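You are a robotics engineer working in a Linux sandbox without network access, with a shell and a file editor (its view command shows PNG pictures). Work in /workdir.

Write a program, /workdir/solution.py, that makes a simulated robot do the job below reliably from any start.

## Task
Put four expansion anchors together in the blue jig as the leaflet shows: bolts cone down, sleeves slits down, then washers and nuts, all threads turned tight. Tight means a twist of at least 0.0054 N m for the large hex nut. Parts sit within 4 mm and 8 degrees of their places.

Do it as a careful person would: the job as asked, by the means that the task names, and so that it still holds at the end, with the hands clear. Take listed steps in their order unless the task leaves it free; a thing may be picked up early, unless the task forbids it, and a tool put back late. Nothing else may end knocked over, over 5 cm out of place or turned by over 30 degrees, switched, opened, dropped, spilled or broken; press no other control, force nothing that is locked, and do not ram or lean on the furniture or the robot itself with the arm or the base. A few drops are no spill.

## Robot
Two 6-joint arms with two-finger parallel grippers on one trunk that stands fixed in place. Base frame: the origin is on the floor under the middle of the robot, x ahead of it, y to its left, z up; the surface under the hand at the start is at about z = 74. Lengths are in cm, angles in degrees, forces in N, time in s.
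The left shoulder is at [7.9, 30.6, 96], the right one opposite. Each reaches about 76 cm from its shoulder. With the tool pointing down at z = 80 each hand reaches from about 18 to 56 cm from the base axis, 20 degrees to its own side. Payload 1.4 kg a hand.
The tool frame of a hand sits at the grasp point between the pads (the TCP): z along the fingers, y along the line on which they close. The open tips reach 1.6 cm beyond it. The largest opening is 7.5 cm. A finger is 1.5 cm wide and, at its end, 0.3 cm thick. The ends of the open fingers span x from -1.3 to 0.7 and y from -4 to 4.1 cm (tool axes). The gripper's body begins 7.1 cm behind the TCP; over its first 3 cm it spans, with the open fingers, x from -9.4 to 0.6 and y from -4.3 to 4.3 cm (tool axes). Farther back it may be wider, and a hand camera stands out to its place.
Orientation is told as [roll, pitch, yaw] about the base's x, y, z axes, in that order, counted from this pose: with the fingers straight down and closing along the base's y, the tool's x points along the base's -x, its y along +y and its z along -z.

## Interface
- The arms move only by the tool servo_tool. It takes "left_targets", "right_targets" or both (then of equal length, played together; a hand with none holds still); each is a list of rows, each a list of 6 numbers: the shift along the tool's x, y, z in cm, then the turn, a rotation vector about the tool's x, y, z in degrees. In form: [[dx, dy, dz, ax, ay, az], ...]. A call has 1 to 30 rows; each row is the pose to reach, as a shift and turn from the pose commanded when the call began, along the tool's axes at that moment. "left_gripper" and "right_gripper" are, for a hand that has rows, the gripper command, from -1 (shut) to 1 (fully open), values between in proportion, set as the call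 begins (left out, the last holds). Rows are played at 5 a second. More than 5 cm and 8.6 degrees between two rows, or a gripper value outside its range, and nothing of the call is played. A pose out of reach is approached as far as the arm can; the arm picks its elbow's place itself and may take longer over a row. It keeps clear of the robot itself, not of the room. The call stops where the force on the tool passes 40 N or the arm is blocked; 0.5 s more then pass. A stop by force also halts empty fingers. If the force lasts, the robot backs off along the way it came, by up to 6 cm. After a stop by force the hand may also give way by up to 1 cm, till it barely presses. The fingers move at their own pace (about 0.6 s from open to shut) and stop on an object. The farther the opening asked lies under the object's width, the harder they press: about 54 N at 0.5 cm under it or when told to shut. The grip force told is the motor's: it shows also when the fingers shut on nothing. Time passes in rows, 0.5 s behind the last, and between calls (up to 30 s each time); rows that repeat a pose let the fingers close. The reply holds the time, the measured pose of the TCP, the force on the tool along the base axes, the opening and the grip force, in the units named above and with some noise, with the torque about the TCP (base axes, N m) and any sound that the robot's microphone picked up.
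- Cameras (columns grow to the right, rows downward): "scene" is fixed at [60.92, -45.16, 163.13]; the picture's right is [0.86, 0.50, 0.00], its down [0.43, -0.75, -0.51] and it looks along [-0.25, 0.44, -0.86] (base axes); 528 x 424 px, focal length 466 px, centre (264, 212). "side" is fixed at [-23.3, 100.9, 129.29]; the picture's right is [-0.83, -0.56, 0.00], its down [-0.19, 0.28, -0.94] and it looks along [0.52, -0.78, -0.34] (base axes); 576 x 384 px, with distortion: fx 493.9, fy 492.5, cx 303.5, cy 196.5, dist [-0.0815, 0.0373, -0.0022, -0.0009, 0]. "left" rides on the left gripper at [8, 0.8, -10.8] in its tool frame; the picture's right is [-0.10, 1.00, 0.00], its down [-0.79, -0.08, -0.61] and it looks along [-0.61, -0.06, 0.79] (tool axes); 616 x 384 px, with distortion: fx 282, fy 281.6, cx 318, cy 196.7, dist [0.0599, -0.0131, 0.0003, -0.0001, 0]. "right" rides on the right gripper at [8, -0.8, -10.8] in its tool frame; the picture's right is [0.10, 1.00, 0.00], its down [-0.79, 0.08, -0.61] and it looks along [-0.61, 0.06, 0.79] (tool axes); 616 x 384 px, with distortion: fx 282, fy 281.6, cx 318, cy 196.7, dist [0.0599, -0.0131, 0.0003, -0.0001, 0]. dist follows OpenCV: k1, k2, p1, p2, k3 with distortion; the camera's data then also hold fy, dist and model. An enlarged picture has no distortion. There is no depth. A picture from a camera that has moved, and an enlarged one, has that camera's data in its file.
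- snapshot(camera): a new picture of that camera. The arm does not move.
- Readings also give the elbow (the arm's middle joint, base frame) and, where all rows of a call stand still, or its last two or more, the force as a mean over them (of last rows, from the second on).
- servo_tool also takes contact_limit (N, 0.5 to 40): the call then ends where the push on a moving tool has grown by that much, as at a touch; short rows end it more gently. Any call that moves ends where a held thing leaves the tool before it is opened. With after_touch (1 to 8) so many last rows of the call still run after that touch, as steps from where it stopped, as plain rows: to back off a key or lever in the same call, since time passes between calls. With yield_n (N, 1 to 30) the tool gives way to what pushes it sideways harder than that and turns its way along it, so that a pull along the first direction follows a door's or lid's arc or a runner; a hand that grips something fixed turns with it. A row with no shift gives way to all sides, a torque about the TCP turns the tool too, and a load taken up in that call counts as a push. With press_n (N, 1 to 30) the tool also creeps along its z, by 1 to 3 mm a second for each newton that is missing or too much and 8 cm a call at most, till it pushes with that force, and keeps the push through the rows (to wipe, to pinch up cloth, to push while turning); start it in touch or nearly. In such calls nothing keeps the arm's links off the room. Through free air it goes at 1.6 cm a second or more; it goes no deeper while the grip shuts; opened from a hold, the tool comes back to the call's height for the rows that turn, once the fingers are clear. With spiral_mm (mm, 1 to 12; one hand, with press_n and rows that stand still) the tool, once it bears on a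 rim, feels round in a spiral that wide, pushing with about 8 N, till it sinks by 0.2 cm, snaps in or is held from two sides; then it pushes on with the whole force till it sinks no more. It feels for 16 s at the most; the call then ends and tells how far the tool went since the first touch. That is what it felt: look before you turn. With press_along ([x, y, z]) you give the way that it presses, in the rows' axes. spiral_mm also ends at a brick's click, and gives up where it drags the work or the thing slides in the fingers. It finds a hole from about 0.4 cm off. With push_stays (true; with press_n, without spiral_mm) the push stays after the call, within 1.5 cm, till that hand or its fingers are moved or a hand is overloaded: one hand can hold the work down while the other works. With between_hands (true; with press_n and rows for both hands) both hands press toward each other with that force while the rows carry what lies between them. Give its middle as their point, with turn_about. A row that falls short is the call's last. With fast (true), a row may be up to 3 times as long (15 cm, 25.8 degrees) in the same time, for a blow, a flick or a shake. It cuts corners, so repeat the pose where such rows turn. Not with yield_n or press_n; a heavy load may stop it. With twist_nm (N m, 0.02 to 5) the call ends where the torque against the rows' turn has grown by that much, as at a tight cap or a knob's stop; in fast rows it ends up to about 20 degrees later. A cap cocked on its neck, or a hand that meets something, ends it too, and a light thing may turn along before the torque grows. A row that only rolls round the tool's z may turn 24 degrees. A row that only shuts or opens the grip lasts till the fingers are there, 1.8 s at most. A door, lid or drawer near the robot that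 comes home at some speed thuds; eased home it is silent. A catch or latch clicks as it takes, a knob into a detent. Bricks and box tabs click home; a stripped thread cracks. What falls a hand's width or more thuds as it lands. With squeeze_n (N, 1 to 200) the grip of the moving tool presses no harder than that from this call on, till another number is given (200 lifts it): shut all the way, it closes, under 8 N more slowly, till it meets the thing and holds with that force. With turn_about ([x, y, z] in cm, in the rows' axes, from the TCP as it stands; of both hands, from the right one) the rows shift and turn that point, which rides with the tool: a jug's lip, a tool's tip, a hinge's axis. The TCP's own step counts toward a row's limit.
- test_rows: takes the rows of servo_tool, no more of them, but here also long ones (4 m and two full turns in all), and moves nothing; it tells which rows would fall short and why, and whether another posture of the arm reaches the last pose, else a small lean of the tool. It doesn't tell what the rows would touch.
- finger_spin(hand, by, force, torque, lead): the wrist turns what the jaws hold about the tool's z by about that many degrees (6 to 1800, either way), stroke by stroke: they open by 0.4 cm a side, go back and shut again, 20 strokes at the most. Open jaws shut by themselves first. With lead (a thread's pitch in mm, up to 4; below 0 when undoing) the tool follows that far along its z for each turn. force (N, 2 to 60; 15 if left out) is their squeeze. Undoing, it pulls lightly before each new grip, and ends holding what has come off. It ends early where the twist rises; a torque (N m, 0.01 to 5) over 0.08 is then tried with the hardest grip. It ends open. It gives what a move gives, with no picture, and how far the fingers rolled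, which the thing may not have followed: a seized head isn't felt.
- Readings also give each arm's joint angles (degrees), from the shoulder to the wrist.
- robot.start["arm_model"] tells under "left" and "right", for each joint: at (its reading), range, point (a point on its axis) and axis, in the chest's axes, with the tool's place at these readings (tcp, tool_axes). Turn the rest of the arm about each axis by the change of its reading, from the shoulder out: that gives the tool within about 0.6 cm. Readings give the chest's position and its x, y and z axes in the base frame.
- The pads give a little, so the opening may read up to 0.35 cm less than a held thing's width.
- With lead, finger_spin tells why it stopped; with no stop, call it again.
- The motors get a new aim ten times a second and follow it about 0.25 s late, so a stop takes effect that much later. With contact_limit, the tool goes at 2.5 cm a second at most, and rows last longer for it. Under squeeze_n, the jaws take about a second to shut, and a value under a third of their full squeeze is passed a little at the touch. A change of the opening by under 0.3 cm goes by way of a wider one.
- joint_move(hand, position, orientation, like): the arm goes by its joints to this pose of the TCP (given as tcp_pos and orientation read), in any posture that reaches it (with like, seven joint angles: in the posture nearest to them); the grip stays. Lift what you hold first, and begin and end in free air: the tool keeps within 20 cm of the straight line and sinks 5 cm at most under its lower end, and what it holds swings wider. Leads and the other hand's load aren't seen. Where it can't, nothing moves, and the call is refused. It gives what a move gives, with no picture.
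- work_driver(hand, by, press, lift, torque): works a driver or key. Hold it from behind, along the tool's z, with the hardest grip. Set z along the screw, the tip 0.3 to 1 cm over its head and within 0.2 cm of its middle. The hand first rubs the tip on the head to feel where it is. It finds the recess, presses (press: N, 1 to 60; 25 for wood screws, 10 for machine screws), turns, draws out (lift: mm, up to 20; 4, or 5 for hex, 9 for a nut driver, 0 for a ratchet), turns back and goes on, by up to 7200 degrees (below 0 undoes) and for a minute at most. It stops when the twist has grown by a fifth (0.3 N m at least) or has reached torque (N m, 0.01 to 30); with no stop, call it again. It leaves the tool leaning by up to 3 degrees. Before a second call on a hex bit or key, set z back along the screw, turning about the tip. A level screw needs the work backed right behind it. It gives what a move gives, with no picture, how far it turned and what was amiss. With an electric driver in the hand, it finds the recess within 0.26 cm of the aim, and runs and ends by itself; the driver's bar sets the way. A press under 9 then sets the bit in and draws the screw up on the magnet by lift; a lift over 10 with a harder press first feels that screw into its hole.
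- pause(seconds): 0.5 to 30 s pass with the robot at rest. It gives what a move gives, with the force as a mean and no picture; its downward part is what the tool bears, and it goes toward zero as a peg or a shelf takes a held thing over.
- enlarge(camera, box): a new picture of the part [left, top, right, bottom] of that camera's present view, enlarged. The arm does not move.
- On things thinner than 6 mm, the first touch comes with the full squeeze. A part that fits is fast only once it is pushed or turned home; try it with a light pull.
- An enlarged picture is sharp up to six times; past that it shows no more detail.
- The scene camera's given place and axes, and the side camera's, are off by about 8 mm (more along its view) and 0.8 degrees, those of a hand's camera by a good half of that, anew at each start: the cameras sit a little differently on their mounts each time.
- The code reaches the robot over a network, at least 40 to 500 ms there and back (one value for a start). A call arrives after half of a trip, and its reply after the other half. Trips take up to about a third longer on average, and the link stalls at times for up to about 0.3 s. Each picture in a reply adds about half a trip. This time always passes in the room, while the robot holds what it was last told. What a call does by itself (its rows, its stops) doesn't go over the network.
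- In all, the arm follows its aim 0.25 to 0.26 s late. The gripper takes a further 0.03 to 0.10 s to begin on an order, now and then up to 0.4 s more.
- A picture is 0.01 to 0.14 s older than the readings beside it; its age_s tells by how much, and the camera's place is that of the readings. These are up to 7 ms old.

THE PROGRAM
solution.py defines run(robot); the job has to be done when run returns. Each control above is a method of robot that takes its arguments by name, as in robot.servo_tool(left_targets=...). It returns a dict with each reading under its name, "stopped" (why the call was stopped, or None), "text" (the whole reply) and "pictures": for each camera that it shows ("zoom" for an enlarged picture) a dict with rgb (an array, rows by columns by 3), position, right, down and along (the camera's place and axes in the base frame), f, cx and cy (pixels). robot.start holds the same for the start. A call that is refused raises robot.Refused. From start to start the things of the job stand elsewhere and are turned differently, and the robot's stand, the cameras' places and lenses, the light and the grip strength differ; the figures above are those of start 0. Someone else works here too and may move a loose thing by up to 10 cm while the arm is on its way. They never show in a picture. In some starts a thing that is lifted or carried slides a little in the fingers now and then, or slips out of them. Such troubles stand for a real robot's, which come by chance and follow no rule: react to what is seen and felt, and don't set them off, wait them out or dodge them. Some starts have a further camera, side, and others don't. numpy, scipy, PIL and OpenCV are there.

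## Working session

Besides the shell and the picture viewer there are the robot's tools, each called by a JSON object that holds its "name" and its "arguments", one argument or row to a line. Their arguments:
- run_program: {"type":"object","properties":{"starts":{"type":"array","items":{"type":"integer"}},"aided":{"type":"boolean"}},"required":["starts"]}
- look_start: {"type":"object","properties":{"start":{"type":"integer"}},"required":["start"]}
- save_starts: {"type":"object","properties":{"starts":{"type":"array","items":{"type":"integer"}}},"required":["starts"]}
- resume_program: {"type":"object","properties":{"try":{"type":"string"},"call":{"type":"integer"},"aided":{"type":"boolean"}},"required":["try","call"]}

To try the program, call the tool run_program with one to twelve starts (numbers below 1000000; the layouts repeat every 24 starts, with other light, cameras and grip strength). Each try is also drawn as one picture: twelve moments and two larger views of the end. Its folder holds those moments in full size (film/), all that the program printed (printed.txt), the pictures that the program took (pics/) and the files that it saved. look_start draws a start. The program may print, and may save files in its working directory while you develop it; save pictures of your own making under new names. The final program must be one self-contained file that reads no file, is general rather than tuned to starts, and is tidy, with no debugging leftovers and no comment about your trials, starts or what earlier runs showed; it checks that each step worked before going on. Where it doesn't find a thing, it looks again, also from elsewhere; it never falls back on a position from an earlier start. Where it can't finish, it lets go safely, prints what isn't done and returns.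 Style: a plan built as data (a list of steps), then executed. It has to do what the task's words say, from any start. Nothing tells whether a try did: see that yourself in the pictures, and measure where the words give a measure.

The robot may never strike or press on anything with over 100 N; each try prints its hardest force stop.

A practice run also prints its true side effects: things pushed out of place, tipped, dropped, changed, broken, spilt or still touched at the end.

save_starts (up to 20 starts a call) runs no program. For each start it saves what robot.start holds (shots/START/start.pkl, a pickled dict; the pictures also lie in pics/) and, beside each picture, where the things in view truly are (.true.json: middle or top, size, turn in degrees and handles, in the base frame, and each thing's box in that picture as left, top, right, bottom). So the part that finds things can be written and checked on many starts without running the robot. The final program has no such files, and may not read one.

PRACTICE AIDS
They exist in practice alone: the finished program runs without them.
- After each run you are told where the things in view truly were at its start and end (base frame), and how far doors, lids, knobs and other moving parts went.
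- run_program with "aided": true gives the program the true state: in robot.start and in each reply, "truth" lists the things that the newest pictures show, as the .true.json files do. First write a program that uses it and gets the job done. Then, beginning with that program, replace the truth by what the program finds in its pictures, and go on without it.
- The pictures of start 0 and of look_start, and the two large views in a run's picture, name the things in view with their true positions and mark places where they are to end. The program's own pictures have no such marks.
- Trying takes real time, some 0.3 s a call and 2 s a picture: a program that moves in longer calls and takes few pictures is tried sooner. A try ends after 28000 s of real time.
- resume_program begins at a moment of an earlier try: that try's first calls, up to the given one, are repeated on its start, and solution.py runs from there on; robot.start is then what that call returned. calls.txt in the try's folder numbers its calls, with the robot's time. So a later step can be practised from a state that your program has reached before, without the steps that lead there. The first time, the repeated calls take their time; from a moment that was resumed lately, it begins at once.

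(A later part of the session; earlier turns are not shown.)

```bash
cd /workdir; cat dev/src/d_arm.py dev/src/j_run.py dev/src/x_dev.py
```

```text
# ---------------------------------------------------------------------- arms

JOINTS = [0, 1, 3, 4, 5, 6]
MOUNTS = {"left": nudge(np.array([-28.42, -31.36, 91.76, 7.984, 0.784, -10.70])),
          "right": nudge(np.array([-30.555, -27.713, 81.09, 7.984, -0.79, -10.737]))}
# Doubt in an arm's model: joint zeros, joint sag, the stand's turn and shift, the camera's turn
# about the finger tips. The left arm sets the frame, so the right one may stand farther off in it.
ARM_DOUBT = {side: np.array([2.5] * 6 + [0.3, 0.3, 0.6] + [0.4, 0.4, 0.1, off, off, 0.3] + [0.25] * 3)
             for side, off in (("left", 0.3), ("right", 2.0))}


def angle_about(axis, a, b):
    a, b = a - axis * (a @ axis), b - axis * (b @ axis)
    return math.degrees(math.atan2(np.cross(a, b) @ axis, a @ b))


class Arm:
    """One arm. All poses are true ones: the readings, corrected by what the camera has shown."""

    def __init__(self, robot, side):
        self.robot, self.side = robot, side
        self.sign = 1 if side == "left" else -1
        model = robot.start["arm_model"][side]
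        chest = np.array(robot.start["chest position"])
        self.at = np.array(model["at"])[JOINTS]
        self.range = np.array(model["range"])[JOINTS]
        self.axes = unit(np.array(model["axis"])[JOINTS])
        self.points = np.array(model["point"])[JOINTS] + chest
        self.home = frame(Rotation.from_matrix(np.array(model["tool_axes"]).T).as_matrix(),
                          model["tcp"] + chest)
        self.wrist = self.points[5] + self.axes[5] * ((self.points[4] - self.points[5]) @ self.axes[5])
        self.errors = np.zeros(len(ARM_DOUBT[side]))
        self.mount = self.seat = MOUNTS[side]
        self.lens = self.wood = None
        self.sightings = []
        self.load = None            # the part in the fingers, with its pose in tool axes
        self.resting = False
        self.take(robot.start)
        self.aim, self.lag = self.told, np.zeros(3)

    # -- readings

    def take(self, reply):
        def get(name):
            return np.array(reply[f"{self.side}_{name}"], float)
        turn = Rotation.from_euler("xyz", get("orientation"), degrees=True).as_matrix()
        self.told = frame(turn @ DOWN, get("tcp_pos"))
        self.joints = get("joint angles")[JOINTS]
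        self.gap = float(get("finger_gap"))
        self.text = reply["text"]

    @property
    def tool(self):
        return self.correction(self.joints) @ self.told

    @property
    def place(self):
        return self.tool[:3, 3]

    @property
    def base(self):
        return self.points[0]

    # -- kinematics

    def chain(self, joints):
        """The joints' axes and points, and the tool's pose."""
        T, axes, points = np.eye(4), [], []
        for axis, point, angle in zip(self.axes, self.points, joints - self.at):
            axes.append(T[:3, :3] @ axis)
            points.append(apply(T, point))
            R = rot(axis * angle)
            T = T @ frame(R, point - R @ point)
        return np.array(axes), np.array(points), T @ self.home

    def correction(self, joints, errors=None, chain=None):
        """What carries the tool from where it is read to where it is."""
        errors = self.errors if errors is None else errors
        axes, points, tool = chain or self.chain(joints)
        weights = ((points[2], 12.0), (points[3], 10.0), (apply(tool, (-4.4, 0, -12)), 12.0))
        offsets = errors[:6].copy()
        for k in range(3):
            load = sum(newton * np.cross(axes[k + 1], at - points[k + 1])[2] for at, newton in weights[k:])
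            offsets[k + 1] -= errors[6 + k] * load / 100
        T = frame(p=points[0]) @ nudge(errors[9:15]) @ frame(p=-points[0])
        for axis, point, angle in zip(axes, points, offsets):
            R = rot(axis * angle)
            T = T @ frame(R, point - R @ point)
        return T

    def solve(self, T):
        """The joint angles of a pose as it is read, or None if it is too far."""
        a, p = self.axes, self.points
        motion = T @ inv(self.home)
        wrist = apply(motion, self.wrist)
        swing = angle_about(a[0], self.wrist - p[0], wrist - p[0])
        back = rot(-a[0] * swing)
        wrist, R = p[0] + back @ (wrist - p[0]), back @ motion[:3, :3]
        side = math.degrees(math.asin(np.clip(R @ a[5] @ a[1], -1, 1)) - math.asin(a[5] @ a[1]))
        side *= np.sign(np.cross(a[4], a[5]) @ a[1])
        pitch = angle_about(a[1], rot(a[4] * side) @ a[5], R @ a[5])
        roll = angle_about(a[5], a[4], rot(-a[4] * side) @ rot(-a[1] * pitch) @ R @ a[4])
        span = wrist - rot(a[1] * pitch) @ (self.wrist - p[3]) - p[1]
        upper, fore = p[2] - p[1], p[3] - p[2]
        bend = (span @ span - upper @ upper - fore @ fore) / (2 * norm(upper) * norm(fore))
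        if abs(bend) > 1:
            return None
        elbow = math.degrees(math.acos(bend)) - angle_about(a[1], upper, fore)
        shoulder = angle_about(a[1], upper + rot(a[1] * elbow) @ fore, span)
        return wrap(self.at + [swing, shoulder, elbow, pitch - shoulder - elbow, side, roll])

    def posture(self, T, rounds=3):
        """The joint readings and the read pose that put the tool at T, or None."""
        joints, told = self.solve(T), T
        for _ in range(rounds):
            if joints is None:
                return None
            told = inv(self.correction(joints)) @ T
            joints = self.solve(told)
        return None if joints is None else (joints, told)

    def ease(self, T):
        """Degrees to spare in the joints at T; below zero where the arm should not go."""
        found = self.posture(T, 1)
        if found is None:
            return -90.0
        joints = found[0]
        spare = min((joints - self.range[:, 0]).min(), (self.range[:, 1] - joints).min(), joints[2] - 30)
        corners = apply(T, [(9, 0, -11), (-9, 0, -9), (-4.4, 0, -17), (-4.4, 7, -9), (-4.4, -7, -9)])
        room = np.maximum(corners[:, 0] - 16, corners[:, 2] - 108).min()
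        return min(spare, 5 * room + 5) if room > 0 else 5 * room

    # -- moving

    def play(self, poses, gap=None, wait=0, **options):
        """Runs through true poses, after some still rows. Tells whether it came to the end without a stop."""
        aims = []
        for T in poses:
            found = self.posture(T)
            aims.append(shifted(found[1] if found else inv(self.correction(self.joints)) @ T, self.lag))
        rows, last, pace = [self.aim] * wait, self.aim, 3 if options.get("fast") else 1
        for aim in aims:
            far, turn = apart(last, aim)
            count = math.ceil(max(far / 4.8, turn / 8.4, 1e-6) / pace)
            rows += [between(last, aim, (k + 1) / count) for k in range(count)]
            last = aim
        self.resting = False
        if gap is not None:
            options.update(self.opening(gap))
        size = math.ceil(len(rows) / math.ceil(len(rows) / 30))
        return all(self.send(rows[first:first + size], **options) for first in range(0, len(rows), size))

    def send(self, rows, **options):
        steps = [np.roll(unnudge(inv(self.aim) @ T), 3).tolist() for T in rows]
        reply = self.robot.servo_tool(**{f"{self.side}_targets": steps}, **options)
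        self.take(reply)
        self.aim = rows[-1]
        if reply["stopped"] or "out of reach" in reply["text"]:
            self.resume()
            return False
        return True

    def resume(self):
        """Takes up from where the arm stands, after a move that it has ended by itself."""
        self.aim, self.lag = self.told, np.zeros(3)

    def line(self, T, step=2.5, rest=1, **options):
        """Moves straight to T, at `step` cm a row."""
        start = self.correction(self.joints) @ shifted(self.aim, -self.lag)
        far, turn = apart(start, T)
        count = math.ceil(max(far / step, turn / 8, 1e-6))
        return self.play([between(start, T, (k + 1) / count) for k in range(count)] + [T] * rest, **options)

    def relax(self):
        """Stops pressing on whatever the hand has come to rest against."""
        self.lag = np.zeros(3)
        self.line(self.tool, 0.5)

    def sweep(self, T):
        """Poses from here to T, evenly in the joints."""
        found = self.posture(T)
        if found is None:
            raise Trouble(f"the {self.side} hand does not reach {np.round(T[:3, 3], 1)}")
        fine = []
        for share in np.linspace(0, 1, 61):
            joints = self.joints + (found[0] - self.joints) * share
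            chain = self.chain(joints)
            fine.append(self.correction(joints, chain=chain) @ chain[2])
        poses = [self.tool]
        for way, after in zip(fine[1:], fine[2:]):
            far, turn = apart(poses[-1], after)
            if far > 3.5 or turn > 8:
                poses.append(way)
        return poses + [T]

    def descend(self, T, heights, point=(0, 0, TIP), **options):
        """Brings a point of the tool down to where it lies at T, by way of some heights over it.

        Each step makes up for part of the last one's miss. None goes back up, since friction
        would then hold the joints on their other side.
        """
        for height in heights:
            self.line(shifted(T, Z * height), 0.7, **options)
            self.correct(shifted(T, Z * height), point)

    def correct(self, T, point):
        """Leads the aim by part of the miss between the tool and T, where it was sent."""
        self.lag = np.clip(self.lag + 0.55 * (apply(T, point) - apply(self.tool, point)), -1.0, 1.0)

    def grip(self, gap, **options):
        """Sets the fingers, with the arm holding still."""
        for _ in range(2):
            if self.send([self.aim] * 4, **self.opening(gap), **options):
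                return

    def opening(self, gap):
        return {f"{self.side}_gripper": float(np.clip(2 * gap / FULL_GAP - 1, -1, 1))}

    # -- looking

    def look(self, points=None, margin=0.0):
        """A picture from the hand: all of it, or enlarged to some points with a margin in cm."""
        if points is None:
            view = View(self.robot.snapshot(camera=self.side)["pictures"][self.side])
            self.lens = view.focal, view.centre, view.size
        else:
            focal, centre, size = self.lens
            local = apply(inv(self.tool @ self.mount), np.atleast_2d(points))
            pixels = local[:, :2] / np.maximum(local[:, 2:], 1) * focal + centre
            half = np.ptp(pixels, axis=0) / 2 + margin * focal / max(local[:, 2].mean(), 1)
            half = size * np.clip((half / size).max(), 1 / 12, 1 / 2)
            middle = np.clip((pixels.min(0) + pixels.max(0)) / 2, half, size - half)
            box = np.round(np.r_[middle - half, middle + half]).astype(int).tolist()
            view = View(self.robot.enlarge(camera=self.side, box=box)["pictures"]["zoom"])
        view.joints = self.joints
        self.locate(view)
        for hull in gripper_hulls(self.gap):
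            view.hide(apply(view.tool, hull), 0.15 if points is None else 0.06)
        return view

    def locate(self, view):
        """Gives a picture the true poses of its camera and of the tool."""
        view.read = view.told @ inv(MOUNTS[self.side])
        view.tool = self.correction(view.joints) @ view.read
        view.pose = view.tool @ self.mount

    def find_fingers(self):
        """Measures how the camera sits on the hand, from the fingers' outline."""
        wide = self.look()
        views = [wide, self.look(apply(self.tool, (0, 0, 0.3)), 3.25)]
        for view in views:
            view.pose, view.hidden[:] = MOUNTS[self.side], 0
        shape = finger_shape(self.gap)
        start = search(wide, shape, [np.eye(4)], 0.12, 1.6 * X, 1.6 * Y, 1.6 * Z)[1]
        for some in (views[:1], views):
            fit = Fit(some, shape, np.eye(4), [0.2, 0.2, 0.2, 0.4, 0.4, 0.4], start=start)
            start = fit.pose
        self.seat = self.mount = inv(fit.pose) @ MOUNTS[self.side]
        return fit.score

    def note(self, view, thing, fit):
        """Keeps a sighting of a thing for the calibration."""
        jitter = np.diag(np.array([0.08, 0.08, 0.12, 0.05, 0.05, 0.03]) ** 2)
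        weigh = np.linalg.inv(np.linalg.cholesky(fit.covariance + jitter))
        self.sightings.append((view.joints, view.read, thing, inv(view.pose) @ fit.pose, weigh))

    def calibrate(self, fixed):
        """Fits the arm's model to its sightings, and the level poses of all things sighted but one.

        Returns those poses and each sighting's miss.
        """
        things = list(dict.fromkeys(sighting[2] for sighting in self.sightings))
        chains = [self.chain(sighting[0]) for sighting in self.sightings]
        spread, count, tips = ARM_DOUBT[self.side], len(self.errors), frame(p=(0, 0, TIP))

        def unpack(x):
            errors = x[:count] * spread
            poses = {thing: thing.pose @ flat(*w * (3, 3, 10) * (thing is not fixed), 0)
                     for thing, w in zip(things, x[count:].reshape(-1, 3))}
            return errors, tips @ frame(rot(errors[15:])) @ inv(tips) @ self.seat, poses

        def misses(x):
            errors, mount, poses = unpack(x)
            return np.concatenate([x] + [
                weigh @ unnudge(inv(self.correction(joints, errors, chain) @ read @ mount @ seen) @ poses[thing])
                for chain, (joints, read, thing, seen, weigh) in zip(chains, self.sightings)])

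        start = np.r_[self.errors / spread, np.zeros(3 * len(things))]
        result = least_squares(misses, start, loss="soft_l1", f_scale=2.0, ftol=1e-4)
        self.errors, self.mount, poses = unpack(result.x)
        return poses, abs(result.fun[len(start):]).reshape(-1, 6).max(1)

# ------------------------------------------------------------------ the plan

PLAN = ([("survey",), ("fetch_jig",)]
        + [("fit", kind, hole) for kind in ("bolt", "sleeve", "washer") for hole in range(len(HOLES))]
        + [step for hole in range(len(HOLES)) for step in (("fit", "nut", hole), ("tighten", hole))]
        + [("return_jig",), ("inspect",)])
ATTEMPTS = 8


def describe(step):
    return " ".join(str(word).replace("_", " ") for word in step)


def attempt(job, step):
    """Does one step, trying again after trouble. Tells whether it is done."""
    for job.failures in range(ATTEMPTS):
        try:
            if job.failures:
                job.recover()
            getattr(job, step[0])(*step[1:])
            return True
        except (Trouble, job.robot.Refused) as trouble:
            print(f"{describe(step)}: {trouble}")
    return False


def run(robot):
    job = Fitter(robot)
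    undone = list(itertools.dropwhile(functools.partial(attempt, job), PLAN))
    attempt(job, ("withdraw",))
    print("Not done: " + ", ".join(map(describe, undone)) if undone else "All four anchors are together and tight.")

import pickle, time, sys, os
np.set_printoptions(suppress=True,precision=2,linewidth=170)
class _D: log=None; n=0; k=0; t=0; t0=time.time(); depth=0; rb=None; pics=True
def log(*a):
    if _D.log: print(f'{_D.n:4d} {_D.t:5.0f}s',' '*_D.depth+' '.join(str(x) for x in a).replace('\n',' '),file=_D.log,flush=True)
def say(*a): print(*a); log(*a)
class Logged:
    def __init__(s,robot,n=0):
        s.r=robot; s.start=robot.start; s.Refused=robot.Refused; _D.n=n; _D.rb=s; _D.log=open('log.txt','w'); os.makedirs('fits',exist_ok=True); s.truth=None
    def __getattr__(s,name):
        def call(**kw):
            try: r=getattr(s.r,name)(**kw)
            except s.Refused as e: log('REFUSED',name,e); raise
            _D.n+=1; _D.t=r.get('time',_D.t); s.last=r; s.truth=r.get('truth',s.truth)
            extra=[l for l in r['text'].split('\n') if not l.startswith(('left_','right_','time','chest')) and 'joints allow' not in l and 'stops so far' not in l and l.strip()]
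            if name not in('snapshot','enlarge') and (r.get('stopped') or extra): log(f'[{name}]',r.get('stopped') or '',' '.join(extra)[:400])
            return r
        return call
def _caller(k=2):
    f=sys._getframe(k); names=[]
    while f and len(names)<2:
        if not f.f_code.co_name.startswith(('<','_')): names.append(f.f_code.co_name)
        f=f.f_back
    return '<'.join(names)
_fit=Fit.__init__; _search=search
def _fitlog(self,views,shape,*a,**k):
    _fit(self,views,shape,*a,**k)
    if not _D.log: return
    v=views[-1] if isinstance(views,list) else views; _D.k+=1; who=_caller(); u=unnudge(self.pose)
    log(f'fit#{_D.k} {who} {self.score:.2f} n{self.count} at',u[3:],f'yaw {yaw_of(self.pose):.0f} tilt {math.degrees(math.acos(min(1,self.pose[2,2]))):.1f}',f's{getattr(_D,"s",0):.2f}')
    im=v.rgb.copy(); im[v.hidden>0]=im[v.hidden>0]*.75+np.array([0,40,0])
    for p in outline(v,shape,self.pose)[1]: cv2.circle(im,tuple(np.round(p).astype(int).tolist()),1,(255,0,0),-1)
    cv2.putText(im,f'#{_D.k} {who} {self.score:.2f}',(3,14),0,.5,(255,255,0),1,cv2.LINE_AA)
    cv2.imwrite(f'fits/{_D.k:04d}.jpg',im[...,::-1],[cv2.IMWRITE_JPEG_QUALITY,85])
Fit.__init__=_fitlog
def search(*a):
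    r=_search(*a); _D.s=r[0]
    if _caller().startswith('start_thread'): log('search',round(r[0],2),r[1][:3,3])
    return r
def _brief(x):
    if isinstance(x,Arm): return x.side
    if isinstance(x,Thing): return f'{x.kind}@{x.middle if isinstance(x,Part) else x.place}'
    if isinstance(x,Grasp): return f'grasp({x.arm.side} {_brief(x.pose)} gap {x.gap:.1f} cost {x.cost:.1f})'
    if isinstance(x,np.ndarray) and x.shape==(4,4): return f'{x[:3,3]}h{bearing(-x[:3,0]):.0f}l{math.degrees(math.asin(np.clip(-x[2,0],-1,1))):.0f}'
    if isinstance(x,(tuple,list)): return '('+', '.join(_brief(y) for y in x[:4])+')'
    if isinstance(x,(View,Fit)) or callable(x): return type(x).__name__
    if isinstance(x,dict): return '('+', '.join(_brief(y) for y in x.values())+')'
    if isinstance(x,float): return f'{x:.2f}'
    return str(x)
def _trace(owner,name,result=False,quiet=False):
    f=getattr(owner,name) if owner else globals()[name]
    def _g(*a,**k):
        if not quiet: log(name,*[_brief(x) for x in a[1:]]); _D.depth+=1
        try: r=f(*a,**k)
        finally: _D.depth-=not quiet
        if result: log(name,'->',_brief(r))
        return r
    if owner: setattr(owner,name,_g)
    else: globals()[name]=_g
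for _n in'fly circle find_again hunt pick put set_down tighten slide release'.split(): _trace(Fitter,_n)
for _n in'choose aim lower slide_on start_thread seated'.split(): _trace(Fitter,_n,True,True)
_trace(Arm,'calibrate',True,True); _trace(None,'tip_depth',True,True); _trace(None,'slits_at_origin',True,True)
_grip=Arm.grip; _scan=scan; _feel=Fitter.feel
def _griplog(s,gap,**k): _grip(s,gap,**k); log(f'grip {gap:.1f} -> {s.gap:.2f} at',s.place,'lag',s.lag)
Arm.grip=_griplog
_play=Arm.play
def _playlog(s,poses,*a,**k):
    r=_play(s,poses,*a,**k)
    if not _caller().startswith(('fly','settle')) or not r: log(f'. {_caller()} {len(poses)} to',poses[-1][:3,3],'off',s.place-poses[-1][:3,3],f'{apart(s.tool,poses[-1])[1]:.1f}deg F',np.array(_D.rb.last[s.side+'_ft_force']),f'g{s.gap:.2f}',f"Tz{_D.rb.last[s.side+'_ft_torque'][2]:.2f}" if 'fast' in k else '','' if r else 'STOPPED')
    return r
Arm.play=_playlog
def scan(*a):
    r=_scan(*a); log('scan',*[f'{s:.2f}{T[:2,3]}' for s,T in r]); return r
def _feellog(s,arm):
    b=arm.load.pose; r=_feel(s,arm); d=arm.load.pose; log('felt',r,'shift',d[:3,3]-b[:3,3],'turn',unrot(d[:3,:3]@b[:3,:3].T),'at',d[:3,3]); return r
Fitter.feel=_feellog
def _pack(x,memo):
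    if isinstance(x,(Arm,Thing,Bench,Fitter)):
        if id(x) not in memo:
            memo[id(x)]=d={'__c':type(x).__name__}; d.update({k:_pack(v,memo) for k,v in x.__dict__.items() if k!='robot'})
        return memo[id(x)]
    if isinstance(x,(list,tuple)): return type(x)(_pack(y,memo) for y in x)
    return x
def _unpack(x,memo,robot):
    if isinstance(x,dict) and '__c' in x:
        if id(x) not in memo:
            c=globals()[x['__c']]; memo[id(x)]=o=c.__new__(c); o.__dict__.update({k:_unpack(v,memo,robot) for k,v in x.items() if k!='__c'})
            if isinstance(o,(Arm,Fitter)): o.robot=robot
        return memo[id(x)]
    if isinstance(x,(list,tuple)): return type(x)(_unpack(y,memo,robot) for y in x)
    return x
_attempt=attempt; _run=run; _print=print
def attempt(job,step):
    k=PLAN.index(step) if step in PLAN else 99
    pickle.dump((_D.n,_pack(job,{})),open(f'ck{k:02d}.pkl','wb')); log(f'===== step {k}',step,f'real {time.time()-_D.t0:.0f} cpu {time.process_time():.0f}')
    return _attempt(job,step)
def print(*a,**k):
    _print(*a,**k)
    if not k: log('PRINT',*a)
def revive(robot,run,k):
    import glob
    n,d=pickle.load(open(glob.glob(f'/workdir/runs/{run}/ck{k:02d}.pkl')[0],'rb')); robot=Logged(robot,n) if robot else None
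    job=_unpack(d,{},robot)
    if robot:
        for a in job.arms: a.take(robot.start)
    return job
def steps(job,a,b):
    for step in PLAN[a:b]:
        if not attempt(job,step): break
    pickle.dump((_D.n,_pack(job,{})),open(f'ck{b:02d}.pkl','wb')); print(f'calls {_D.n} sim {_D.t:.0f} real {time.time()-_D.t0:.0f} cpu {time.process_time():.0f}')
def run(robot):
    _run(Logged(robot)); print(f'calls {_D.n} sim {_D.t:.0f} real {time.time()-_D.t0:.0f} cpu {time.process_time():.0f}')
```

```bash
cd /workdir; cat dev/src/h_scout.py
```

```text
# -------------------------------------------------------- moving and looking

# First views of the table, each as the place looked at, the heading and the lean.
OVERVIEW = [((40, 22), 0, 0), ((42, 46), 0, 10), ((51, 22), 0, 22), ((48, -6), -50, 28), ((32, 6), -90, 5)]
SECOND_VIEWS = [((36, 8), -40, 0), ((34, 34), 40, 0), ((46, 10), -20, 15), ((44, 32), -70, 0), ((32, 20), -110, 0),
                ((34, -6), -70, 22)]
# Ways to look at one thing, each as the turn from facing it and the lean.
AROUND = [(0, 0), (60, 0), (-60, 0), (0, 30), (95, 10), (-95, 10), (45, 30), (-45, 30), (25, 45), (-25, 15),
          (25, 15), (-25, 45)]
TILES = list(itertools.product((29, 45, 60), (-24, 1, 26, 51)))
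GOOD = 0.6          # the least score of a fit that is believed


def rest_poses(kind):
    """The ways in which a part may rest on the table, each with its middle over the origin."""
    if kind == "nut":
        return [flat(0, 0, 0), flat(0, 0, 30)]
    if kind == "washer":
        return [flat(0, 0)]
    return [rolled_pose(kind, (0, 0), yaw) for yaw in range(0, 180, 10)] + [flat(0, 0)] * (kind == "sleeve")


class Scout:
    """Moves the hands about the bench and finds the things on it."""

    def __init__(self, robot):
        self.robot = robot
        self.left, self.right = self.arms = [Arm(robot, side) for side in ("left", "right")]
        self.bench = Bench()
        self.lost = None            # the kind of a part that has gone missing, and where

    # -- moving

    def fly(self, arm, goal, gap=None):
        """Goes to a pose, rising over whatever is on the way."""
        blocks, balls = self.bench.blocks(), hand_balls(round(max(arm.gap, gap or 0), 1))
        if arm.load:
            balls = np.vstack([balls, np.pad(arm.load.hull, ((0, 0), (0, 1)))])
        for _ in range(2):
            ways, lifts = [], []
            for T in arm.sweep(goal):
                inward = unit((arm.base - T[:3, 3]) * (1, 1, 0))
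                for pull in (0, 2, -2, 4, 6, -4, 8, 11, 14, 0):
                    way = shifted(T, inward * pull)
                    lift = rise(way, balls, blocks, 2.0)
                    if lift < 17 and arm.ease(shifted(way, Z * lift)) > -5:
                        break
                ways.append(way)
                lifts.append(lift)
            ways = [shifted(way, Z * lift) for way, lift in zip(ways, ndi.maximum_filter1d(lifts, 3))]
            arm.lag = np.zeros(3)
            arm.play(ways[:1] + ways + ways[-1:] + [goal, goal], gap)
            self.check_load(arm)
            far, turn = apart(arm.tool, goal)
            if far < 1.5 and turn < 2.5:
                return
            arm.resume()
        raise Trouble(f"the {arm.side} hand was stopped on its way")

    def rest(self, arm):
        if not arm.resting:
            self.fly(arm, frame(attitude(20 * arm.sign), (28, 39 * arm.sign, 98)))
            arm.resting = True

    def travel(self, arm, goal, gap=None):
        self.rest(self.right if arm is self.left else self.left)
        self.fly(arm, goal, gap)

    def check_load(self, arm):
        if arm.load and arm.gap < KINDS[arm.load.kind].width - 0.55:
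            kind, arm.load = arm.load.kind, None
            self.lose(kind, arm.place, "slipped out of the fingers")

    def lose(self, kind, place, how):
        self.lost = kind, place
        raise Trouble(f"the {kind} {how}")

    def vantages(self, arm, at, ways, distances):
        """Poses from which an arm can look at a place, one at most for each way of looking."""
        blocks, facing = self.bench.blocks(), bearing(at - arm.base)
        for turn, lean in ways:
            for distance in distances:
                T = viewpoint(at, facing + turn, lean, distance)
                if room(T, hand_balls(3.0), blocks) > 2.5 and arm.ease(T) > 4:
                    yield T
                    break

    def face(self, arm, at, distance, turn=0):
        """Takes a picture of a place, as squarely from above as the arm can; None if it is too far."""
        ways = sorted(itertools.product((0, 25, -25, 55, -55), range(0, 50, 8)), key=lambda w: abs(w[0]) / 3 + w[1])
        for T in self.vantages(arm, at, [(turn + more, lean) for more, lean in ways], (distance, distance + 5)):
            self.travel(arm, T, None if arm.load else 0.4)
            return arm.look()
        return None

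    # -- the jig and the trays

    def see(self, arm, view, thing, reach=1.2, turn=3, slack=(1.0, 0.3), least=45):
        """The fit of the jig or a tray in a picture, or None."""
        hulls = self.bench.anchor_hulls() + ([apply(view.tool, arm.load.hull)] if arm.load else [])
        if thing is not self.bench.jig:
            view, hulls = view.blueness(), hulls + [self.bench.jig_hull()]
        view = view.without(hulls, 0.2)
        fit = refit(view, self.bench.shape(thing), thing.pose, reach, turn, slack)
        return fit if fit.score > GOOD and fit.count > least else None

    def circle(self, arm, thing, count, rough):
        """Sights a thing from several sides, for the calibration. Returns the pictures."""
        views, found = [], 0
        for T in self.vantages(arm, thing.place, AROUND, (30, 37, 45)):
            self.travel(arm, T, 0.4)
            views.append(arm.look())
            fit = self.see(arm, views[-1], thing, *((7, 9, (3.5, 0.7)) if rough else (2.5, 6, (2.0, 0.5))))
            if fit:
                arm.note(views[-1], thing, fit)
                found += 1
                if found == count:
                    break
        return views

    def calibrate(self, arm, fixed=None):
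        """Corrects an arm and the places of the things it has sighted, but for the `fixed` one."""
        if len(arm.sightings) < 2:
            raise Trouble(f"the {arm.side} camera has seen too little to calibrate its arm")
        for _ in range(2):
            poses, misses = arm.calibrate(fixed)
            arm.sightings = list(itertools.compress(arm.sightings, misses < 8))
            if misses.max() < 8 or not arm.sightings:
                break
        if np.median(misses) > 4:
            raise Trouble(f"the sightings of the {arm.side} camera do not agree")
        for thing, T in poses.items():
            self.bench.move(thing, T)

    def displace(self, thing, T):
        """Notes that the jig or a tray has been moved. Its old sightings stay with its old place."""
        before = copy.copy(thing)
        for arm in self.arms:
            arm.sightings = [(*s[:2], before, *s[3:]) if s[2] is thing else s for s in arm.sightings]
        self.bench.move(thing, T)

    def find_again(self, arm, thing):
        """Looks about for the jig or a tray that is not where it was."""
        for turn in (0, 60, -60):
            view = self.face(arm, thing.place, 38, turn)
            fit = view and self.see(arm, view, thing, 13, 45)
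            if fit:
                return self.displace(thing, fit.pose)
        raise Trouble(f"the {thing.kind} was not found again")

    def see_jig(self, arm):
        """The jig's pose as the hand's camera shows it from where it is."""
        fit = self.see(arm, arm.look(), self.bench.jig, least=25)
        if not fit:
            self.find_again(arm, self.bench.jig)
            raise Trouble("the jig was not seen where it had been")
        self.bench.move(self.bench.jig, fit.pose)
        return fit.pose

    def survey(self):
        """Calibrates both arms and finds everything on the table."""
        left, right = self.arms
        bench = self.bench = Bench()
        for arm in self.arms:
            arm.sightings = []
            if arm.gap < FULL_GAP - 0.2:
                arm.grip(FULL_GAP)
            if arm.find_fingers() < 0.75:
                self.rest(arm)
                arm.find_fingers()
        views, fit = [], None
        for at, heading, lean in OVERVIEW + SECOND_VIEWS:
            if fit and len(views) >= len(OVERVIEW):
                break
            self.travel(left, viewpoint(np.r_[at, TABLE], heading, lean, 34), 0.4)
            views.append(left.look())
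            fit = spot_jig(views[-1]) or fit
        if not fit:
            raise Trouble("the jig was not found")
        bench.jig = Thing("jig", flat(*fit.place[:2], yaw_of(fit.pose), JIG_TOP))
        views += self.circle(left, bench.jig, 5, rough=True)
        self.calibrate(left)
        for view in views:
            left.locate(view)

        table, left.wood = TableMap(views), table_tint(views)
        sides = {"bolt tray": table.cells[..., 1] > 18, "sleeve tray": table.cells[..., 1] < 18}
        trays, leaflet = [Thing(name, table.tray(name, side)) for name, side in sides.items()], table.leaflet()
        if leaflet is None or any(tray.pose is None for tray in trays):
            raise Trouble("the trays and the leaflet were not all found")
        bench.trays, bench.leaflet, bench.front = trays, leaflet, table.front()
        bench.loose = [part for tray in trays for part in tray_load(tray)]
        for view, tray in itertools.product(views[:len(OVERVIEW)], trays):
            fit = self.see(left, view, tray, 2.5, 6, (2.0, 0.5))
            if fit and fit.count > 110:
                left.note(view, tray, fit)
        self.circle(left, trays[0], 3, rough=False)
        self.calibrate(left)

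        views = self.circle(right, trays[1], 5, rough=True)
        self.calibrate(right, trays[1])
        self.circle(right, bench.jig, 2, rough=True)
        self.calibrate(right, bench.jig)
        right.wood = table_tint(views)
        self.hunt("nut", (42, -3))

    # -- the parts

    def examine(self, arm, part, reach, turn):
        """Looks closely for a part within `reach` cm and `turn` degrees of its pose, and corrects that."""
        kind, middle = KINDS[part.kind], part.middle
        view = arm.look(part.hull, reach + 0.3)
        step = 3 if part.lying else 6
        yaws = list(range(-turn, turn + 1, step)) if part.lying or part.kind == "nut" else [0]
        starts = []
        for flip in (0, 180) if part.lying and part.kind == "bolt" else (0,):
            poses = [turned(part.pose, middle, Z * (yaw + flip)) for yaw in yaws]
            starts.append(search(view, kind.shape, poses, max(0.06, reach / 20), reach * X, reach * Y)[1])
        tilt, reaches = (1.5, (9, 7, 5, 4, 3, 2, 2)) if part.lying else (0.5, (5, 4, 3, 2, 2))
        fit = max((Fit(view, kind.shape, T, doubt(T, apply(T, Z * kind.length / 2), (tilt * X, tilt * Y, 5 * Z),
                                                  (0.4 * X, 0.4 * Y, 0.15 * Z)), reaches) for T in starts),
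                  key=lambda fit: fit.score)
        if fit.score < GOOD or fit.count < 25:
            return False
        part.pose = fit.pose if part.lying else flat(*fit.place[:2], yaw_of(fit.pose), fit.place[2])
        if part.lying and part.kind == "sleeve" and not slits_at_origin(view, part.pose):
            part.pose = turned(part.pose, part.middle, Z * 180)
        return True

    def missing(self, kind):
        """How many parts of a kind are neither fitted, nor held, nor known to lie somewhere."""
        return (sum(kind not in parts for parts in self.bench.fitted) - len(self.bench.parts(kind))
                - sum(arm.load.kind == kind for arm in self.arms if arm.load))

    def spot(self, arm, view, kind):
        """Adds the parts of a kind that a wide picture, just taken, shows and that are not yet known."""
        bench = self.bench
        known = bench.anchor_hulls() + [bench.jig_hull(), bench.leaflet_hull()] + [part.hull for part in bench.loose]
        parts = [Part(kind, T) for _, T in scan(view.without(known, 0.35), arm.wood, KINDS[kind].shape,
                                                rest_poses(kind), 3)]
        stowed = [part for tray in bench.trays for part in tray_load(tray) if part.kind == kind]
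        for part in parts:
            part.pose = shifted(part.pose, Z * (bench.floor(part.middle) - TABLE))
            near = [other for other in stowed if norm((other.middle - part.middle)[:2]) < 2.0]
            for choice in near + [part]:
                if (self.missing(kind) and self.examine(arm, choice, 1.0, 9 if choice.lying else 30)
                        and all(norm(choice.middle - other.middle) > 1.2 for other in bench.loose)):
                    bench.loose.append(choice)
                    break

    def hunt(self, kind, start, turn=0):
        """Looks over the table, tile by tile from a place, until no part of a kind is missing."""
        tiles = [np.r_[tile, TABLE] for tile in [start[:2]] + TILES]
        tiles = tiles[:1] + [tile for tile in tiles if norm(tile - tiles[0]) > 6]
        start, arm = tiles[0], None
        while tiles and self.missing(kind):
            owners = [self.left if tile[1] > 12 else self.right for tile in tiles]
            k = np.argmin([norm(tile - start) + 22 * (owner is not arm) for tile, owner in zip(tiles, owners)])
            arm = owners[k]
            view = self.face(arm, tiles.pop(k), 27, turn)
            if view:
                self.spot(arm, view, kind)
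```

```bash
cd /workdir; cat dev/src/f_bench.py dev/src/g_plan.py
```

```text
# ----------------------------------------------------------------- the bench

@dataclass(eq=False)
class Thing:
    kind: str
    pose: np.ndarray

    @property
    def place(self):
        return self.pose[:3, 3]


@dataclass(eq=False)
class Part(Thing):
    stowed: bool = False    # whether it lies where its tray is made to hold it
    tried: tuple = ()       # tool poses at which the fingers failed to take it

    @property
    def middle(self):
        return apply(self.pose, Z * KINDS[self.kind].length / 2)

    @property
    def lying(self):
        return abs(self.pose[2, 2]) < 0.6

    @property
    def hull(self):
        return apply(self.pose, drum(KINDS[self.kind].radius, 0, KINDS[self.kind].length))


def lying_pose(kind, middle, yaw):
    """The pose of a part on its side, with the end that goes up pointing along `yaw`."""
    return frame(rot(Z * yaw) @ rot(Y * 90), middle) @ frame(p=-Z * KINDS[kind].length / 2)


def rolled_pose(kind, spot, yaw):
    """The pose of a part that lies on its side on the table."""
    height, dip = (0.68, 1.6) if kind == "bolt" else (KINDS[kind].radius, 0.0)
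    middle = np.r_[spot[:2], TABLE + height]
    return turned(lying_pose(kind, middle, yaw), middle, level(yaw + 90) * dip)


def tray_load(tray):
    """The parts that a tray is made to hold, each in its cradle, on its peg or on the rail."""
    steps = np.arange(4) - 1.5
    if tray.kind == "bolt tray":
        return [Part("bolt", tray.pose @ lying_pose("bolt", (4.4 * k, 0, 2.05), -90), True) for k in steps]
    return [Part(kind, tray.pose @ frame(p=(x, 4.6 * k, z)), True) for k in steps
            for kind, x, z in (("sleeve", 6.0, TRAY_FLOOR), ("washer", 0.0, 1.25))]


def tray_blocks(name):
    """A tray's rims and fittings, each as x, y, half sizes and height."""
    (a, b), steps = TRAY_HALF[name], np.arange(4) - 1.5
    blocks = [block for s in (-1, 1) for block in ((s * (a - 0.2), 0, 0.2, b, TRAY_RIM),
                                                   (0, s * (b - 0.2), a, 0.2, TRAY_RIM))]
    if name == "bolt tray":
        return blocks + [(4.4 * k, y, 1.0, 0.4, 2.0) for k in steps for y in (-2.9, 1.7)]
    return blocks + [(0, 0, 0.5, 8.8, 1.25)] + [(6.0, 4.6 * k, 0.6, 0.6, 2.0) for k in steps]


@functools.lru_cache(None)
def hand_balls(gap):
    """Balls that outline the hand, each as x, y, z and radius, in tool axes."""
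    balls = [(8.3, 0, -11.5, 2.8), (-4.4, 0, -13, 4.5), (-4.4, 0, -18, 5.0)]
    for z in (TIP, 1.2, 0.8, 0.3, -0.4, -1.2, -2.5, -4.0, -5.5):
        thick = np.interp(-z, (-TIP, 1.06, 7.1), (0.3, 0.78, 3.35))
        balls += [(x, side * (gap / 2 + out), z, 0) for x in np.linspace(-0.75 - 0.84 * (TIP - z), 0.48, 5)
                  for side in (-1, 1) for out in (0, thick)]
    balls += [(x, y * wide, z, 0) for x in np.linspace(-9.4, 0.7, 5) for y in np.linspace(-1, 1, 5)
              for z, wide in ((-7.1, 4.3), (-10.0, 6.0))]
    return np.array(balls)


def beside(points, blocks):
    """Level distance from each point to each block; below zero inside."""
    dx, dy = points[..., None, 0] - blocks[:, 0], points[..., None, 1] - blocks[:, 1]
    a = abs(dx * blocks[:, 2] + dy * blocks[:, 3]) - blocks[:, 4]
    b = abs(dy * blocks[:, 2] - dx * blocks[:, 3]) - blocks[:, 5]
    return np.hypot(np.maximum(a, 0), np.maximum(b, 0)) + np.minimum(np.maximum(a, b), 0)


def room(T, balls, blocks):
    """The least distance between some balls, carried at T, and the blocks."""
    points = apply(T, balls[:, :3])
    side, over = beside(points, blocks), points[:, 2:] - blocks[:, 6]
    distance = np.hypot(np.maximum(side, 0), np.maximum(over, 0)) + np.minimum(np.maximum(side, over), 0)
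    return (distance - balls[:, 3:]).min()


def rise(T, balls, blocks, margin):
    """How far some balls, carried at T, must go up to pass over the blocks."""
    points, radii = apply(T, balls[:, :3]), balls[:, 3:] + margin
    return max(0.0, ((blocks[:, 6] + radii - points[:, 2:]) * (beside(points, blocks) < radii)).max())


def block(T, x, y, a, b, height):
    """An upright box on the table: its middle, the direction of its x, its half sizes, its top."""
    return (*apply(T, (x, y, 0))[:2], T[0, 0], T[1, 0], a, b, TABLE + height)


class Bench:
    """What is known of the things on the table."""

    def __init__(self):
        self.jig = self.leaflet = self.front = None
        self.trays, self.loose = [], []
        self.fitted = [[] for _ in HOLES]

    def hole(self, index, height=0.0):
        return apply(self.jig.pose, (HOLES[index], 0, height))

    def parts(self, kind):
        return [part for part in self.loose if part.kind == kind]

    def tray_at(self, point, margin=0.0):
        for tray in self.trays:
            if (abs(apply(inv(tray.pose), point)[:2]) < np.add(TRAY_HALF[tray.kind], margin)).all():
                return tray
        return None

    def floor(self, point):
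        """The height of the surface that a part rests on there."""
        if (abs(apply(inv(self.jig.pose), point)[:2]) < (JIG_LENGTH / 2, JIG_WIDTH / 2)).all():
            return JIG_TOP
        return TABLE + (TRAY_FLOOR if self.tray_at(point) else 0.0)

    def move(self, thing, T):
        """Gives the jig or a tray a new level pose; what lies on a tray goes along."""
        T = flat(*T[:2, 3], yaw_of(T), thing.place[2])
        for part in self.loose:
            if self.tray_at(part.middle) is thing:
                part.pose = T @ inv(thing.pose) @ part.pose
        thing.pose = T

    def shape(self, thing):
        if thing.kind == "jig":
            return jig_shape([k for k, parts in enumerate(self.fitted) if not parts])
        return tray_shape(thing.kind)

    def anchor_hulls(self):
        return [self.hole(k) + drum(max(KINDS[kind].radius for kind in parts), 0, BOLT_TIP)
                for k, parts in enumerate(self.fitted) if parts]

    def jig_hull(self):
        return apply(self.jig.pose, box_corners(JIG_LENGTH / 2, JIG_WIDTH / 2, -JIG_HEIGHT, 0))

    def leaflet_hull(self):
        return apply(self.leaflet, [(x, s * LEAFLET_HALF, z) for s in (-1, 1) for x, z in ((0, 0), (9, 28), (18, 0))])

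    def anchor_blocks(self, but=None):
        radii = {k: max(KINDS[kind].radius for kind in parts) for k, parts in enumerate(self.fitted) if parts}
        return [block(self.jig.pose, HOLES[k], 0, radius, radius, JIG_HEIGHT + BOLT_TIP + 0.1)
                for k, radius in radii.items() if k != but]

    def blocks(self, but=None, floors=True):
        """Everything as upright boxes, but for one thing or the anchor in one hole."""
        everywhere = np.eye(4)
        if self.leaflet is None:
            return np.array([block(everywhere, 0, 0, 200, 200, 10), block(everywhere, 155, 0, 100, 200, 30)])
        blocks = [block(self.leaflet, 9, 0, 9 - 0.3 * z, LEAFLET_HALF, z + 4) for z in range(0, 28, 4)]
        if floors:
            blocks.append(block(everywhere, 0, 0, 200, 200, -0.5))
            blocks += [block(tray.pose, 0, 0, *TRAY_HALF[tray.kind], TRAY_FLOOR - 0.5) for tray in self.trays]
        blocks += [block(tray.pose, *row) for tray in self.trays for row in tray_blocks(tray.kind)]
        if but is not self.jig:
            blocks += [block(self.jig.pose, 0, 0, JIG_LENGTH / 2, JIG_WIDTH / 2, JIG_HEIGHT)] + self.anchor_blocks(but)
        for part in self.loose:
            if part is not but:
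                T = flat(*part.middle[:2], bearing(part.pose[:3, 2 if part.lying else 0]))
                blocks.append(block(T, 0, 0, *apply(inv(T), part.hull).max(0)))
        return np.array(blocks)


# ------------------------------------------------------------------ planning

PAD = np.array([(0.48, 0, -6.0), (0.48, 0, TIP), (-0.75, 0, TIP), (-7.1, 0, -6.0)])
FIRST_TURN = 120                # degrees by which the thread is started


def viewpoint(at, heading, lean, distance):
    """The tool pose from which a place shows in the free part of the hand's picture."""
    R = attitude(heading, lean)
    return frame(R, at - R @ (distance * rot(-Y * 22) @ Z + (8, 0, -10.7)))


@functools.lru_cache(None)
def pad_point(lean, under):
    """The middle of a leaning pad at a height over its lowest corner, in tool axes."""
    R = attitude(0, lean)
    corners = PAD @ R.T
    low = corners[:, 2].argmin()
    height = corners[low, 2] + under
    middle = np.mean([np.interp(height, edge[:, 2], edge[:, 0]) for edge in (corners[low::-1], corners[low:])])
    return R.T @ (middle, 0, height)


def grasp_choices(part, floor):
    """How a part may be taken. Each choice comes with its cost: headings, leans, rolls about the
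    heading, then holds (the height on the part's axis, and how far the tips go under it)."""
    if part.lying:
        along = {"bolt": 4.8, "sleeve": 4.6}.get(part.kind, KINDS[part.kind].length / 2)
        clear = apply(part.pose, Z * along)[2] - floor
        down = bearing(-part.pose[:3, 2])
        return ({down: 0, down + 180: 0.5}, {40: 0, 30: 0.3, 50: 0.3, 15: 0.8},
                {0: 0, 12: 0.3, -12: 0.3, 24: 0.8, -24: 0.8},
                {(along, round(min(1.15, clear - 0.15), 1)): 0, (along, round(min(0.7, clear - 0.35), 1)): 0.4})
    if part.kind == "nut":
        return ({yaw_of(part.pose) + NUT_HOLD + 60 * k + off: abs(off) / 25 for k in range(6) for off in (-16, 0, 16)},
                {0: 0, 10: 0.1, 20: 0.3, 32: 0.6, 45: 1.0, -12: 0.4}, {0: 0},
                {(0.65, 0.45): 0, (0.8, 0.35): 0.5, (0.9, 0.2): 1.6})
    headings = {heading: 0 for heading in range(0, 360, 15)}
    if part.kind == "washer":
        hold = (0.12, 0.45) if part.place[2] - floor > 0.5 else (0.2, 0.2)
        return headings, {0: 0, 12: 0.1, 24: 0.3, 36: 0.6, 48: 1.0}, {0: 0}, {hold: 0}
    return (headings, {20: 0, 10: 0.2, 30: 0.2, 0: 0.5, 42: 0.6}, {0: 0},
            {(KINDS[part.kind].length - 1.0, 1.0): 0})


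@dataclass
class Grasp:
    cost: float
    arm: Arm
    pose: np.ndarray
    gap: float
    clear: float        # from this far above it, the fingers are over the part


def grasps(bench, arms, part):
    """The grasps of a part that the arms can make, the best first."""
    kind = KINDS[part.kind]
    headings, leans, rolls, holds = grasp_choices(part, bench.floor(part.middle))
    blocks = bench.blocks(but=part)
    blocks = blocks[beside(part.middle, blocks) < 24]
    variants = sorted((cost + 1.5 * abs(offset) + 0.3 * (spare < 1), hold, offset, kind.width + spare)
                      for hold, cost in holds.items() for offset in (0, 0.25, -0.25, 0.45, -0.45)
                      for spare in (1.6, 0.8))
    found = []
    for heading, lean, roll in itertools.product(headings, leans, rolls):
        R = rot(level(heading) * roll) @ attitude(heading, lean)

        def pose(hold, offset):
            return frame(R, apply(part.pose, Z * hold[0]) + offset * level(heading) - R @ pad_point(lean, hold[1]))

        T = pose(*variants[0][1:3])
        clear = part.hull[:, 2].max() - apply(T, PAD)[:, 2].min()
        eases = {arm: arm.ease(shifted(T, Z * (clear + 4))) for arm in arms}
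        eases = {arm: min(ease, arm.ease(T)) for arm, ease in eases.items() if ease > 0}
        best = (np.inf,)
        for cost, hold, offset, gap in variants if eases else []:
            if cost < best[0]:
                T = pose(hold, offset)
                space = min(room(T, hand_balls(width), blocks) for width in (gap, kind.width))
                best = min(best, (cost + 5 * max(0.0, 0.4 - space) + 15 * max(0.0, 0.1 - space), hold, offset, gap))
        for arm, ease in eases.items():
            T = pose(*best[1:3])
            cost = (best[0] + headings[heading] + leans[lean] + rolls[roll] + 0.06 * max(0, 14 - ease)
                    + 0.7 * sum(apart(other, T)[1] < 15 for other in part.tried)
                    + 0.3 * (apart(arm.tool, T)[1] > 8) + 0.002 * abs(wrap(heading - bearing(part.middle - arm.base))))
            if ease > 0 and best[0] < 9:
                found.append(Grasp(cost, arm, T, best[3], clear))
    return sorted(found, key=lambda grasp: grasp.cost)


def spanner(at, heading):
    """The tool pose that holds a nut from above, with the tips just clear of the surface that it comes down on."""
    R = attitude(heading)
    return frame(R, at - R @ (-0.25, 0, TIP + 0.4))


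def levelling_lean(held):
    """The hand's lean at which a part, held at that pose, stands upright."""
    return math.degrees(math.atan2(-held[0, 2], -held[2, 2]))


def mouth_height(kind):
    """The height over the jig at which a part first meets what it goes into or onto."""
    return 0.0 if kind == "bolt" else BOLT_TIP


def placing(bench, arm, kind, held, hole):
    """The best tool pose that stands a held part at the mouth of its place, or None.

    From there the hand must be able to take it down to its seat and to give a nut its first turn.
    """
    if kind == "washer" and not -20 < levelling_lean(held) < 27:
        return None
    blocks, balls = bench.blocks(but=hole), hand_balls(KINDS[kind].width + 1.6)
    mouth, poses, scores = bench.hole(hole, mouth_height(kind)), [], []
    for yaw in range(0, 360, 15):
        T = flat(*mouth[:2], yaw, mouth[2]) @ inv(held)
        deep = shifted(T, Z * (KINDS[kind].seat - mouth_height(kind)))
        space = room(deep, balls, blocks)
        ease = min(arm.ease(deep), arm.ease(shifted(T, Z * KINDS[kind].hover))) if space > 0.3 else -90
        poses.append(T)
        scores.append(min(ease, 30) + 4 * min(space, 2.5) if ease > 1 else -90)
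    scores = np.min([np.roll(scores, k) for k in range(FIRST_TURN // 15 + 1 if kind == "nut" else 1)], 0)
    return poses[scores.argmax()] if scores.max() > 0 else None


def jig_routes(bench, arm, goals):
    """Ways to slide the jig to one of some goals, the best first, each with the parts in its way.

    A goal is a cost, x, y and the turn from where the jig stands; a way is rows of x, y and yaw.
    """
    start = np.array([*bench.jig.place[:2], yaw_of(bench.jig.pose)])
    areas = [(tray.pose, 0, *TRAY_HALF[tray.kind]) for tray in bench.trays] + [(bench.leaflet, 9, 9, LEAFLET_HALF)]
    blocks = np.array([block(T, x, 0, a, b, 1) for T, x, a, b in areas])
    corners = np.vstack([apply(T, box_corners(a, b, 0, 0)[::2] + x * X) for T, x, a, b in areas])
    parts = [part for part in bench.loose if not bench.tray_at(part.middle)]
    spots = np.vstack([corners] + [part.middle for part in parts])
    sizes = np.array([KINDS[part.kind].length / 2 * part.lying + KINDS[part.kind].radius for part in parts])
    rim = [(x, y) for x in np.linspace(-1, 1, 3) * JIG_LENGTH / 2 for y in (-JIG_WIDTH / 2, JIG_WIDTH / 2)]

    def spaces(states):
        """The room between the jig and the fixed things, and between it and each loose part."""
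        rows = states.reshape(-1, 3)
        c, s = np.cos(np.radians(rows[:, 2])), np.sin(np.radians(rows[:, 2]))
        points = np.array([(rows[:, 0] + x * c - y * s, rows[:, 1] + x * s + y * c) for x, y in rim]).transpose(2, 0, 1)
        near = beside(spots, np.c_[rows[:, :2], c, s, np.tile((JIG_LENGTH / 2, JIG_WIDTH / 2), (len(rows), 1))]).T
        fixed = np.min([beside(points, blocks).min((1, 2)), near[:, :len(corners)].min(1),
                        points[..., 0].min(1) - max(bench.front - 5, 12), rows[:, 0] - bench.front - 4], 0)
        return fixed.reshape(states.shape[:-1]), (near[:, len(corners):] - sizes).reshape(*states.shape[:-1], -1)

    def costs(ways):
        fixed, loose = spaces(ways)
        hit = loose.min(1) < np.minimum(1.3, loose_now - 0.2)
        roll = ways[..., 2] - np.degrees(np.arctan2(ways[..., 1] - arm.base[1], ways[..., 0] - arm.base[0]))
        roll = np.minimum(*(abs(wrap(roll + heading)).max(1) for heading in (0, 180)))
        return (20 * np.maximum(min(1.2, fixed_now) - fixed.min(1), 0) + 0.5 * (np.maximum(3 - fixed, 0) ** 2).mean(1)
                + np.where(hit, 1.2, 0.5 * np.maximum(np.minimum(2.5, loose_now) - loose.min(1), 0)).sum(1)
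                + np.maximum(roll - 106, 0)), hit

    fixed_now, loose_now = spaces(start)
    ends = np.array([(x, y, start[2] + turn) for _, x, y, turn in goals])
    prices = np.array([goal[0] for goal in goals])
    order = np.argsort(prices + costs(ends[:, None])[0])
    bends = np.array(list(itertools.product((0.3, 0.7), range(-12, 13, 3), range(-12, 13, 3), np.linspace(0, 1, 5))))
    found, shares = [], np.linspace(0, 1, 15)[:, None]
    for side in (-1, 1):
        for k in [k for k in order if side * goals[k][3] >= 0][:4]:
            vias = start + np.c_[bends[:, :1] * (ends[k] - start)[:2] + bends[:, 1:3], bends[:, 3] * goals[k][3]]
            ways = np.concatenate([start + (vias[:, None] - start) * shares,
                                   vias[:, None] + (ends[k] - vias[:, None]) * shares[1:]], 1)
            cost, hit = costs(ways)
            cost += prices[k] + 0.03 * np.linalg.norm(np.diff(ways, axis=1) * (1, 1, 0.3), axis=2).sum(1)
            found += [(cost[i], ways[i], list(itertools.compress(parts, hit[i]))) for i in np.argsort(cost)[:60:6]]
    return [(way, parts) for cost, way, parts in sorted(found, key=lambda route: route[0]) if cost < 30]


def jig_grip(bench, arm, way):
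    """A hold on the jig, in its own axes, with which the arm can follow a way; or None."""
    blocks, anchors, balls = bench.blocks(but=bench.jig), bench.anchor_blocks(), hand_balls(FULL_GAP)
    ends = [flat(*way[k], JIG_TOP) for k in (0, -1)]
    for along, lean in sorted(itertools.product((0, 3, -3, 6, -6), (0, 10, 22)), key=lambda c: abs(c[0]) + c[1] / 4):
        for heading, depth in itertools.product((0, 180), (2.2, 1.7, 1.3)):
            R = attitude(heading, lean)
            grip = frame(R, (along, 0, -0.4 * depth) - R @ pad_point(lean, 0.6 * depth))
            if (min(room(T @ grip, balls, blocks) for T in ends) > 0.2
                    and (not anchors or room(ends[0] @ grip, balls, np.array(anchors)) > 0.6)
                    and all(arm.ease(shifted(T @ grip, Z * 8)) > 0 for T in ends)
                    and all(arm.ease(flat(*state, JIG_TOP) @ grip) > 4 for state in way[::4])):
                return grip
    return None
```

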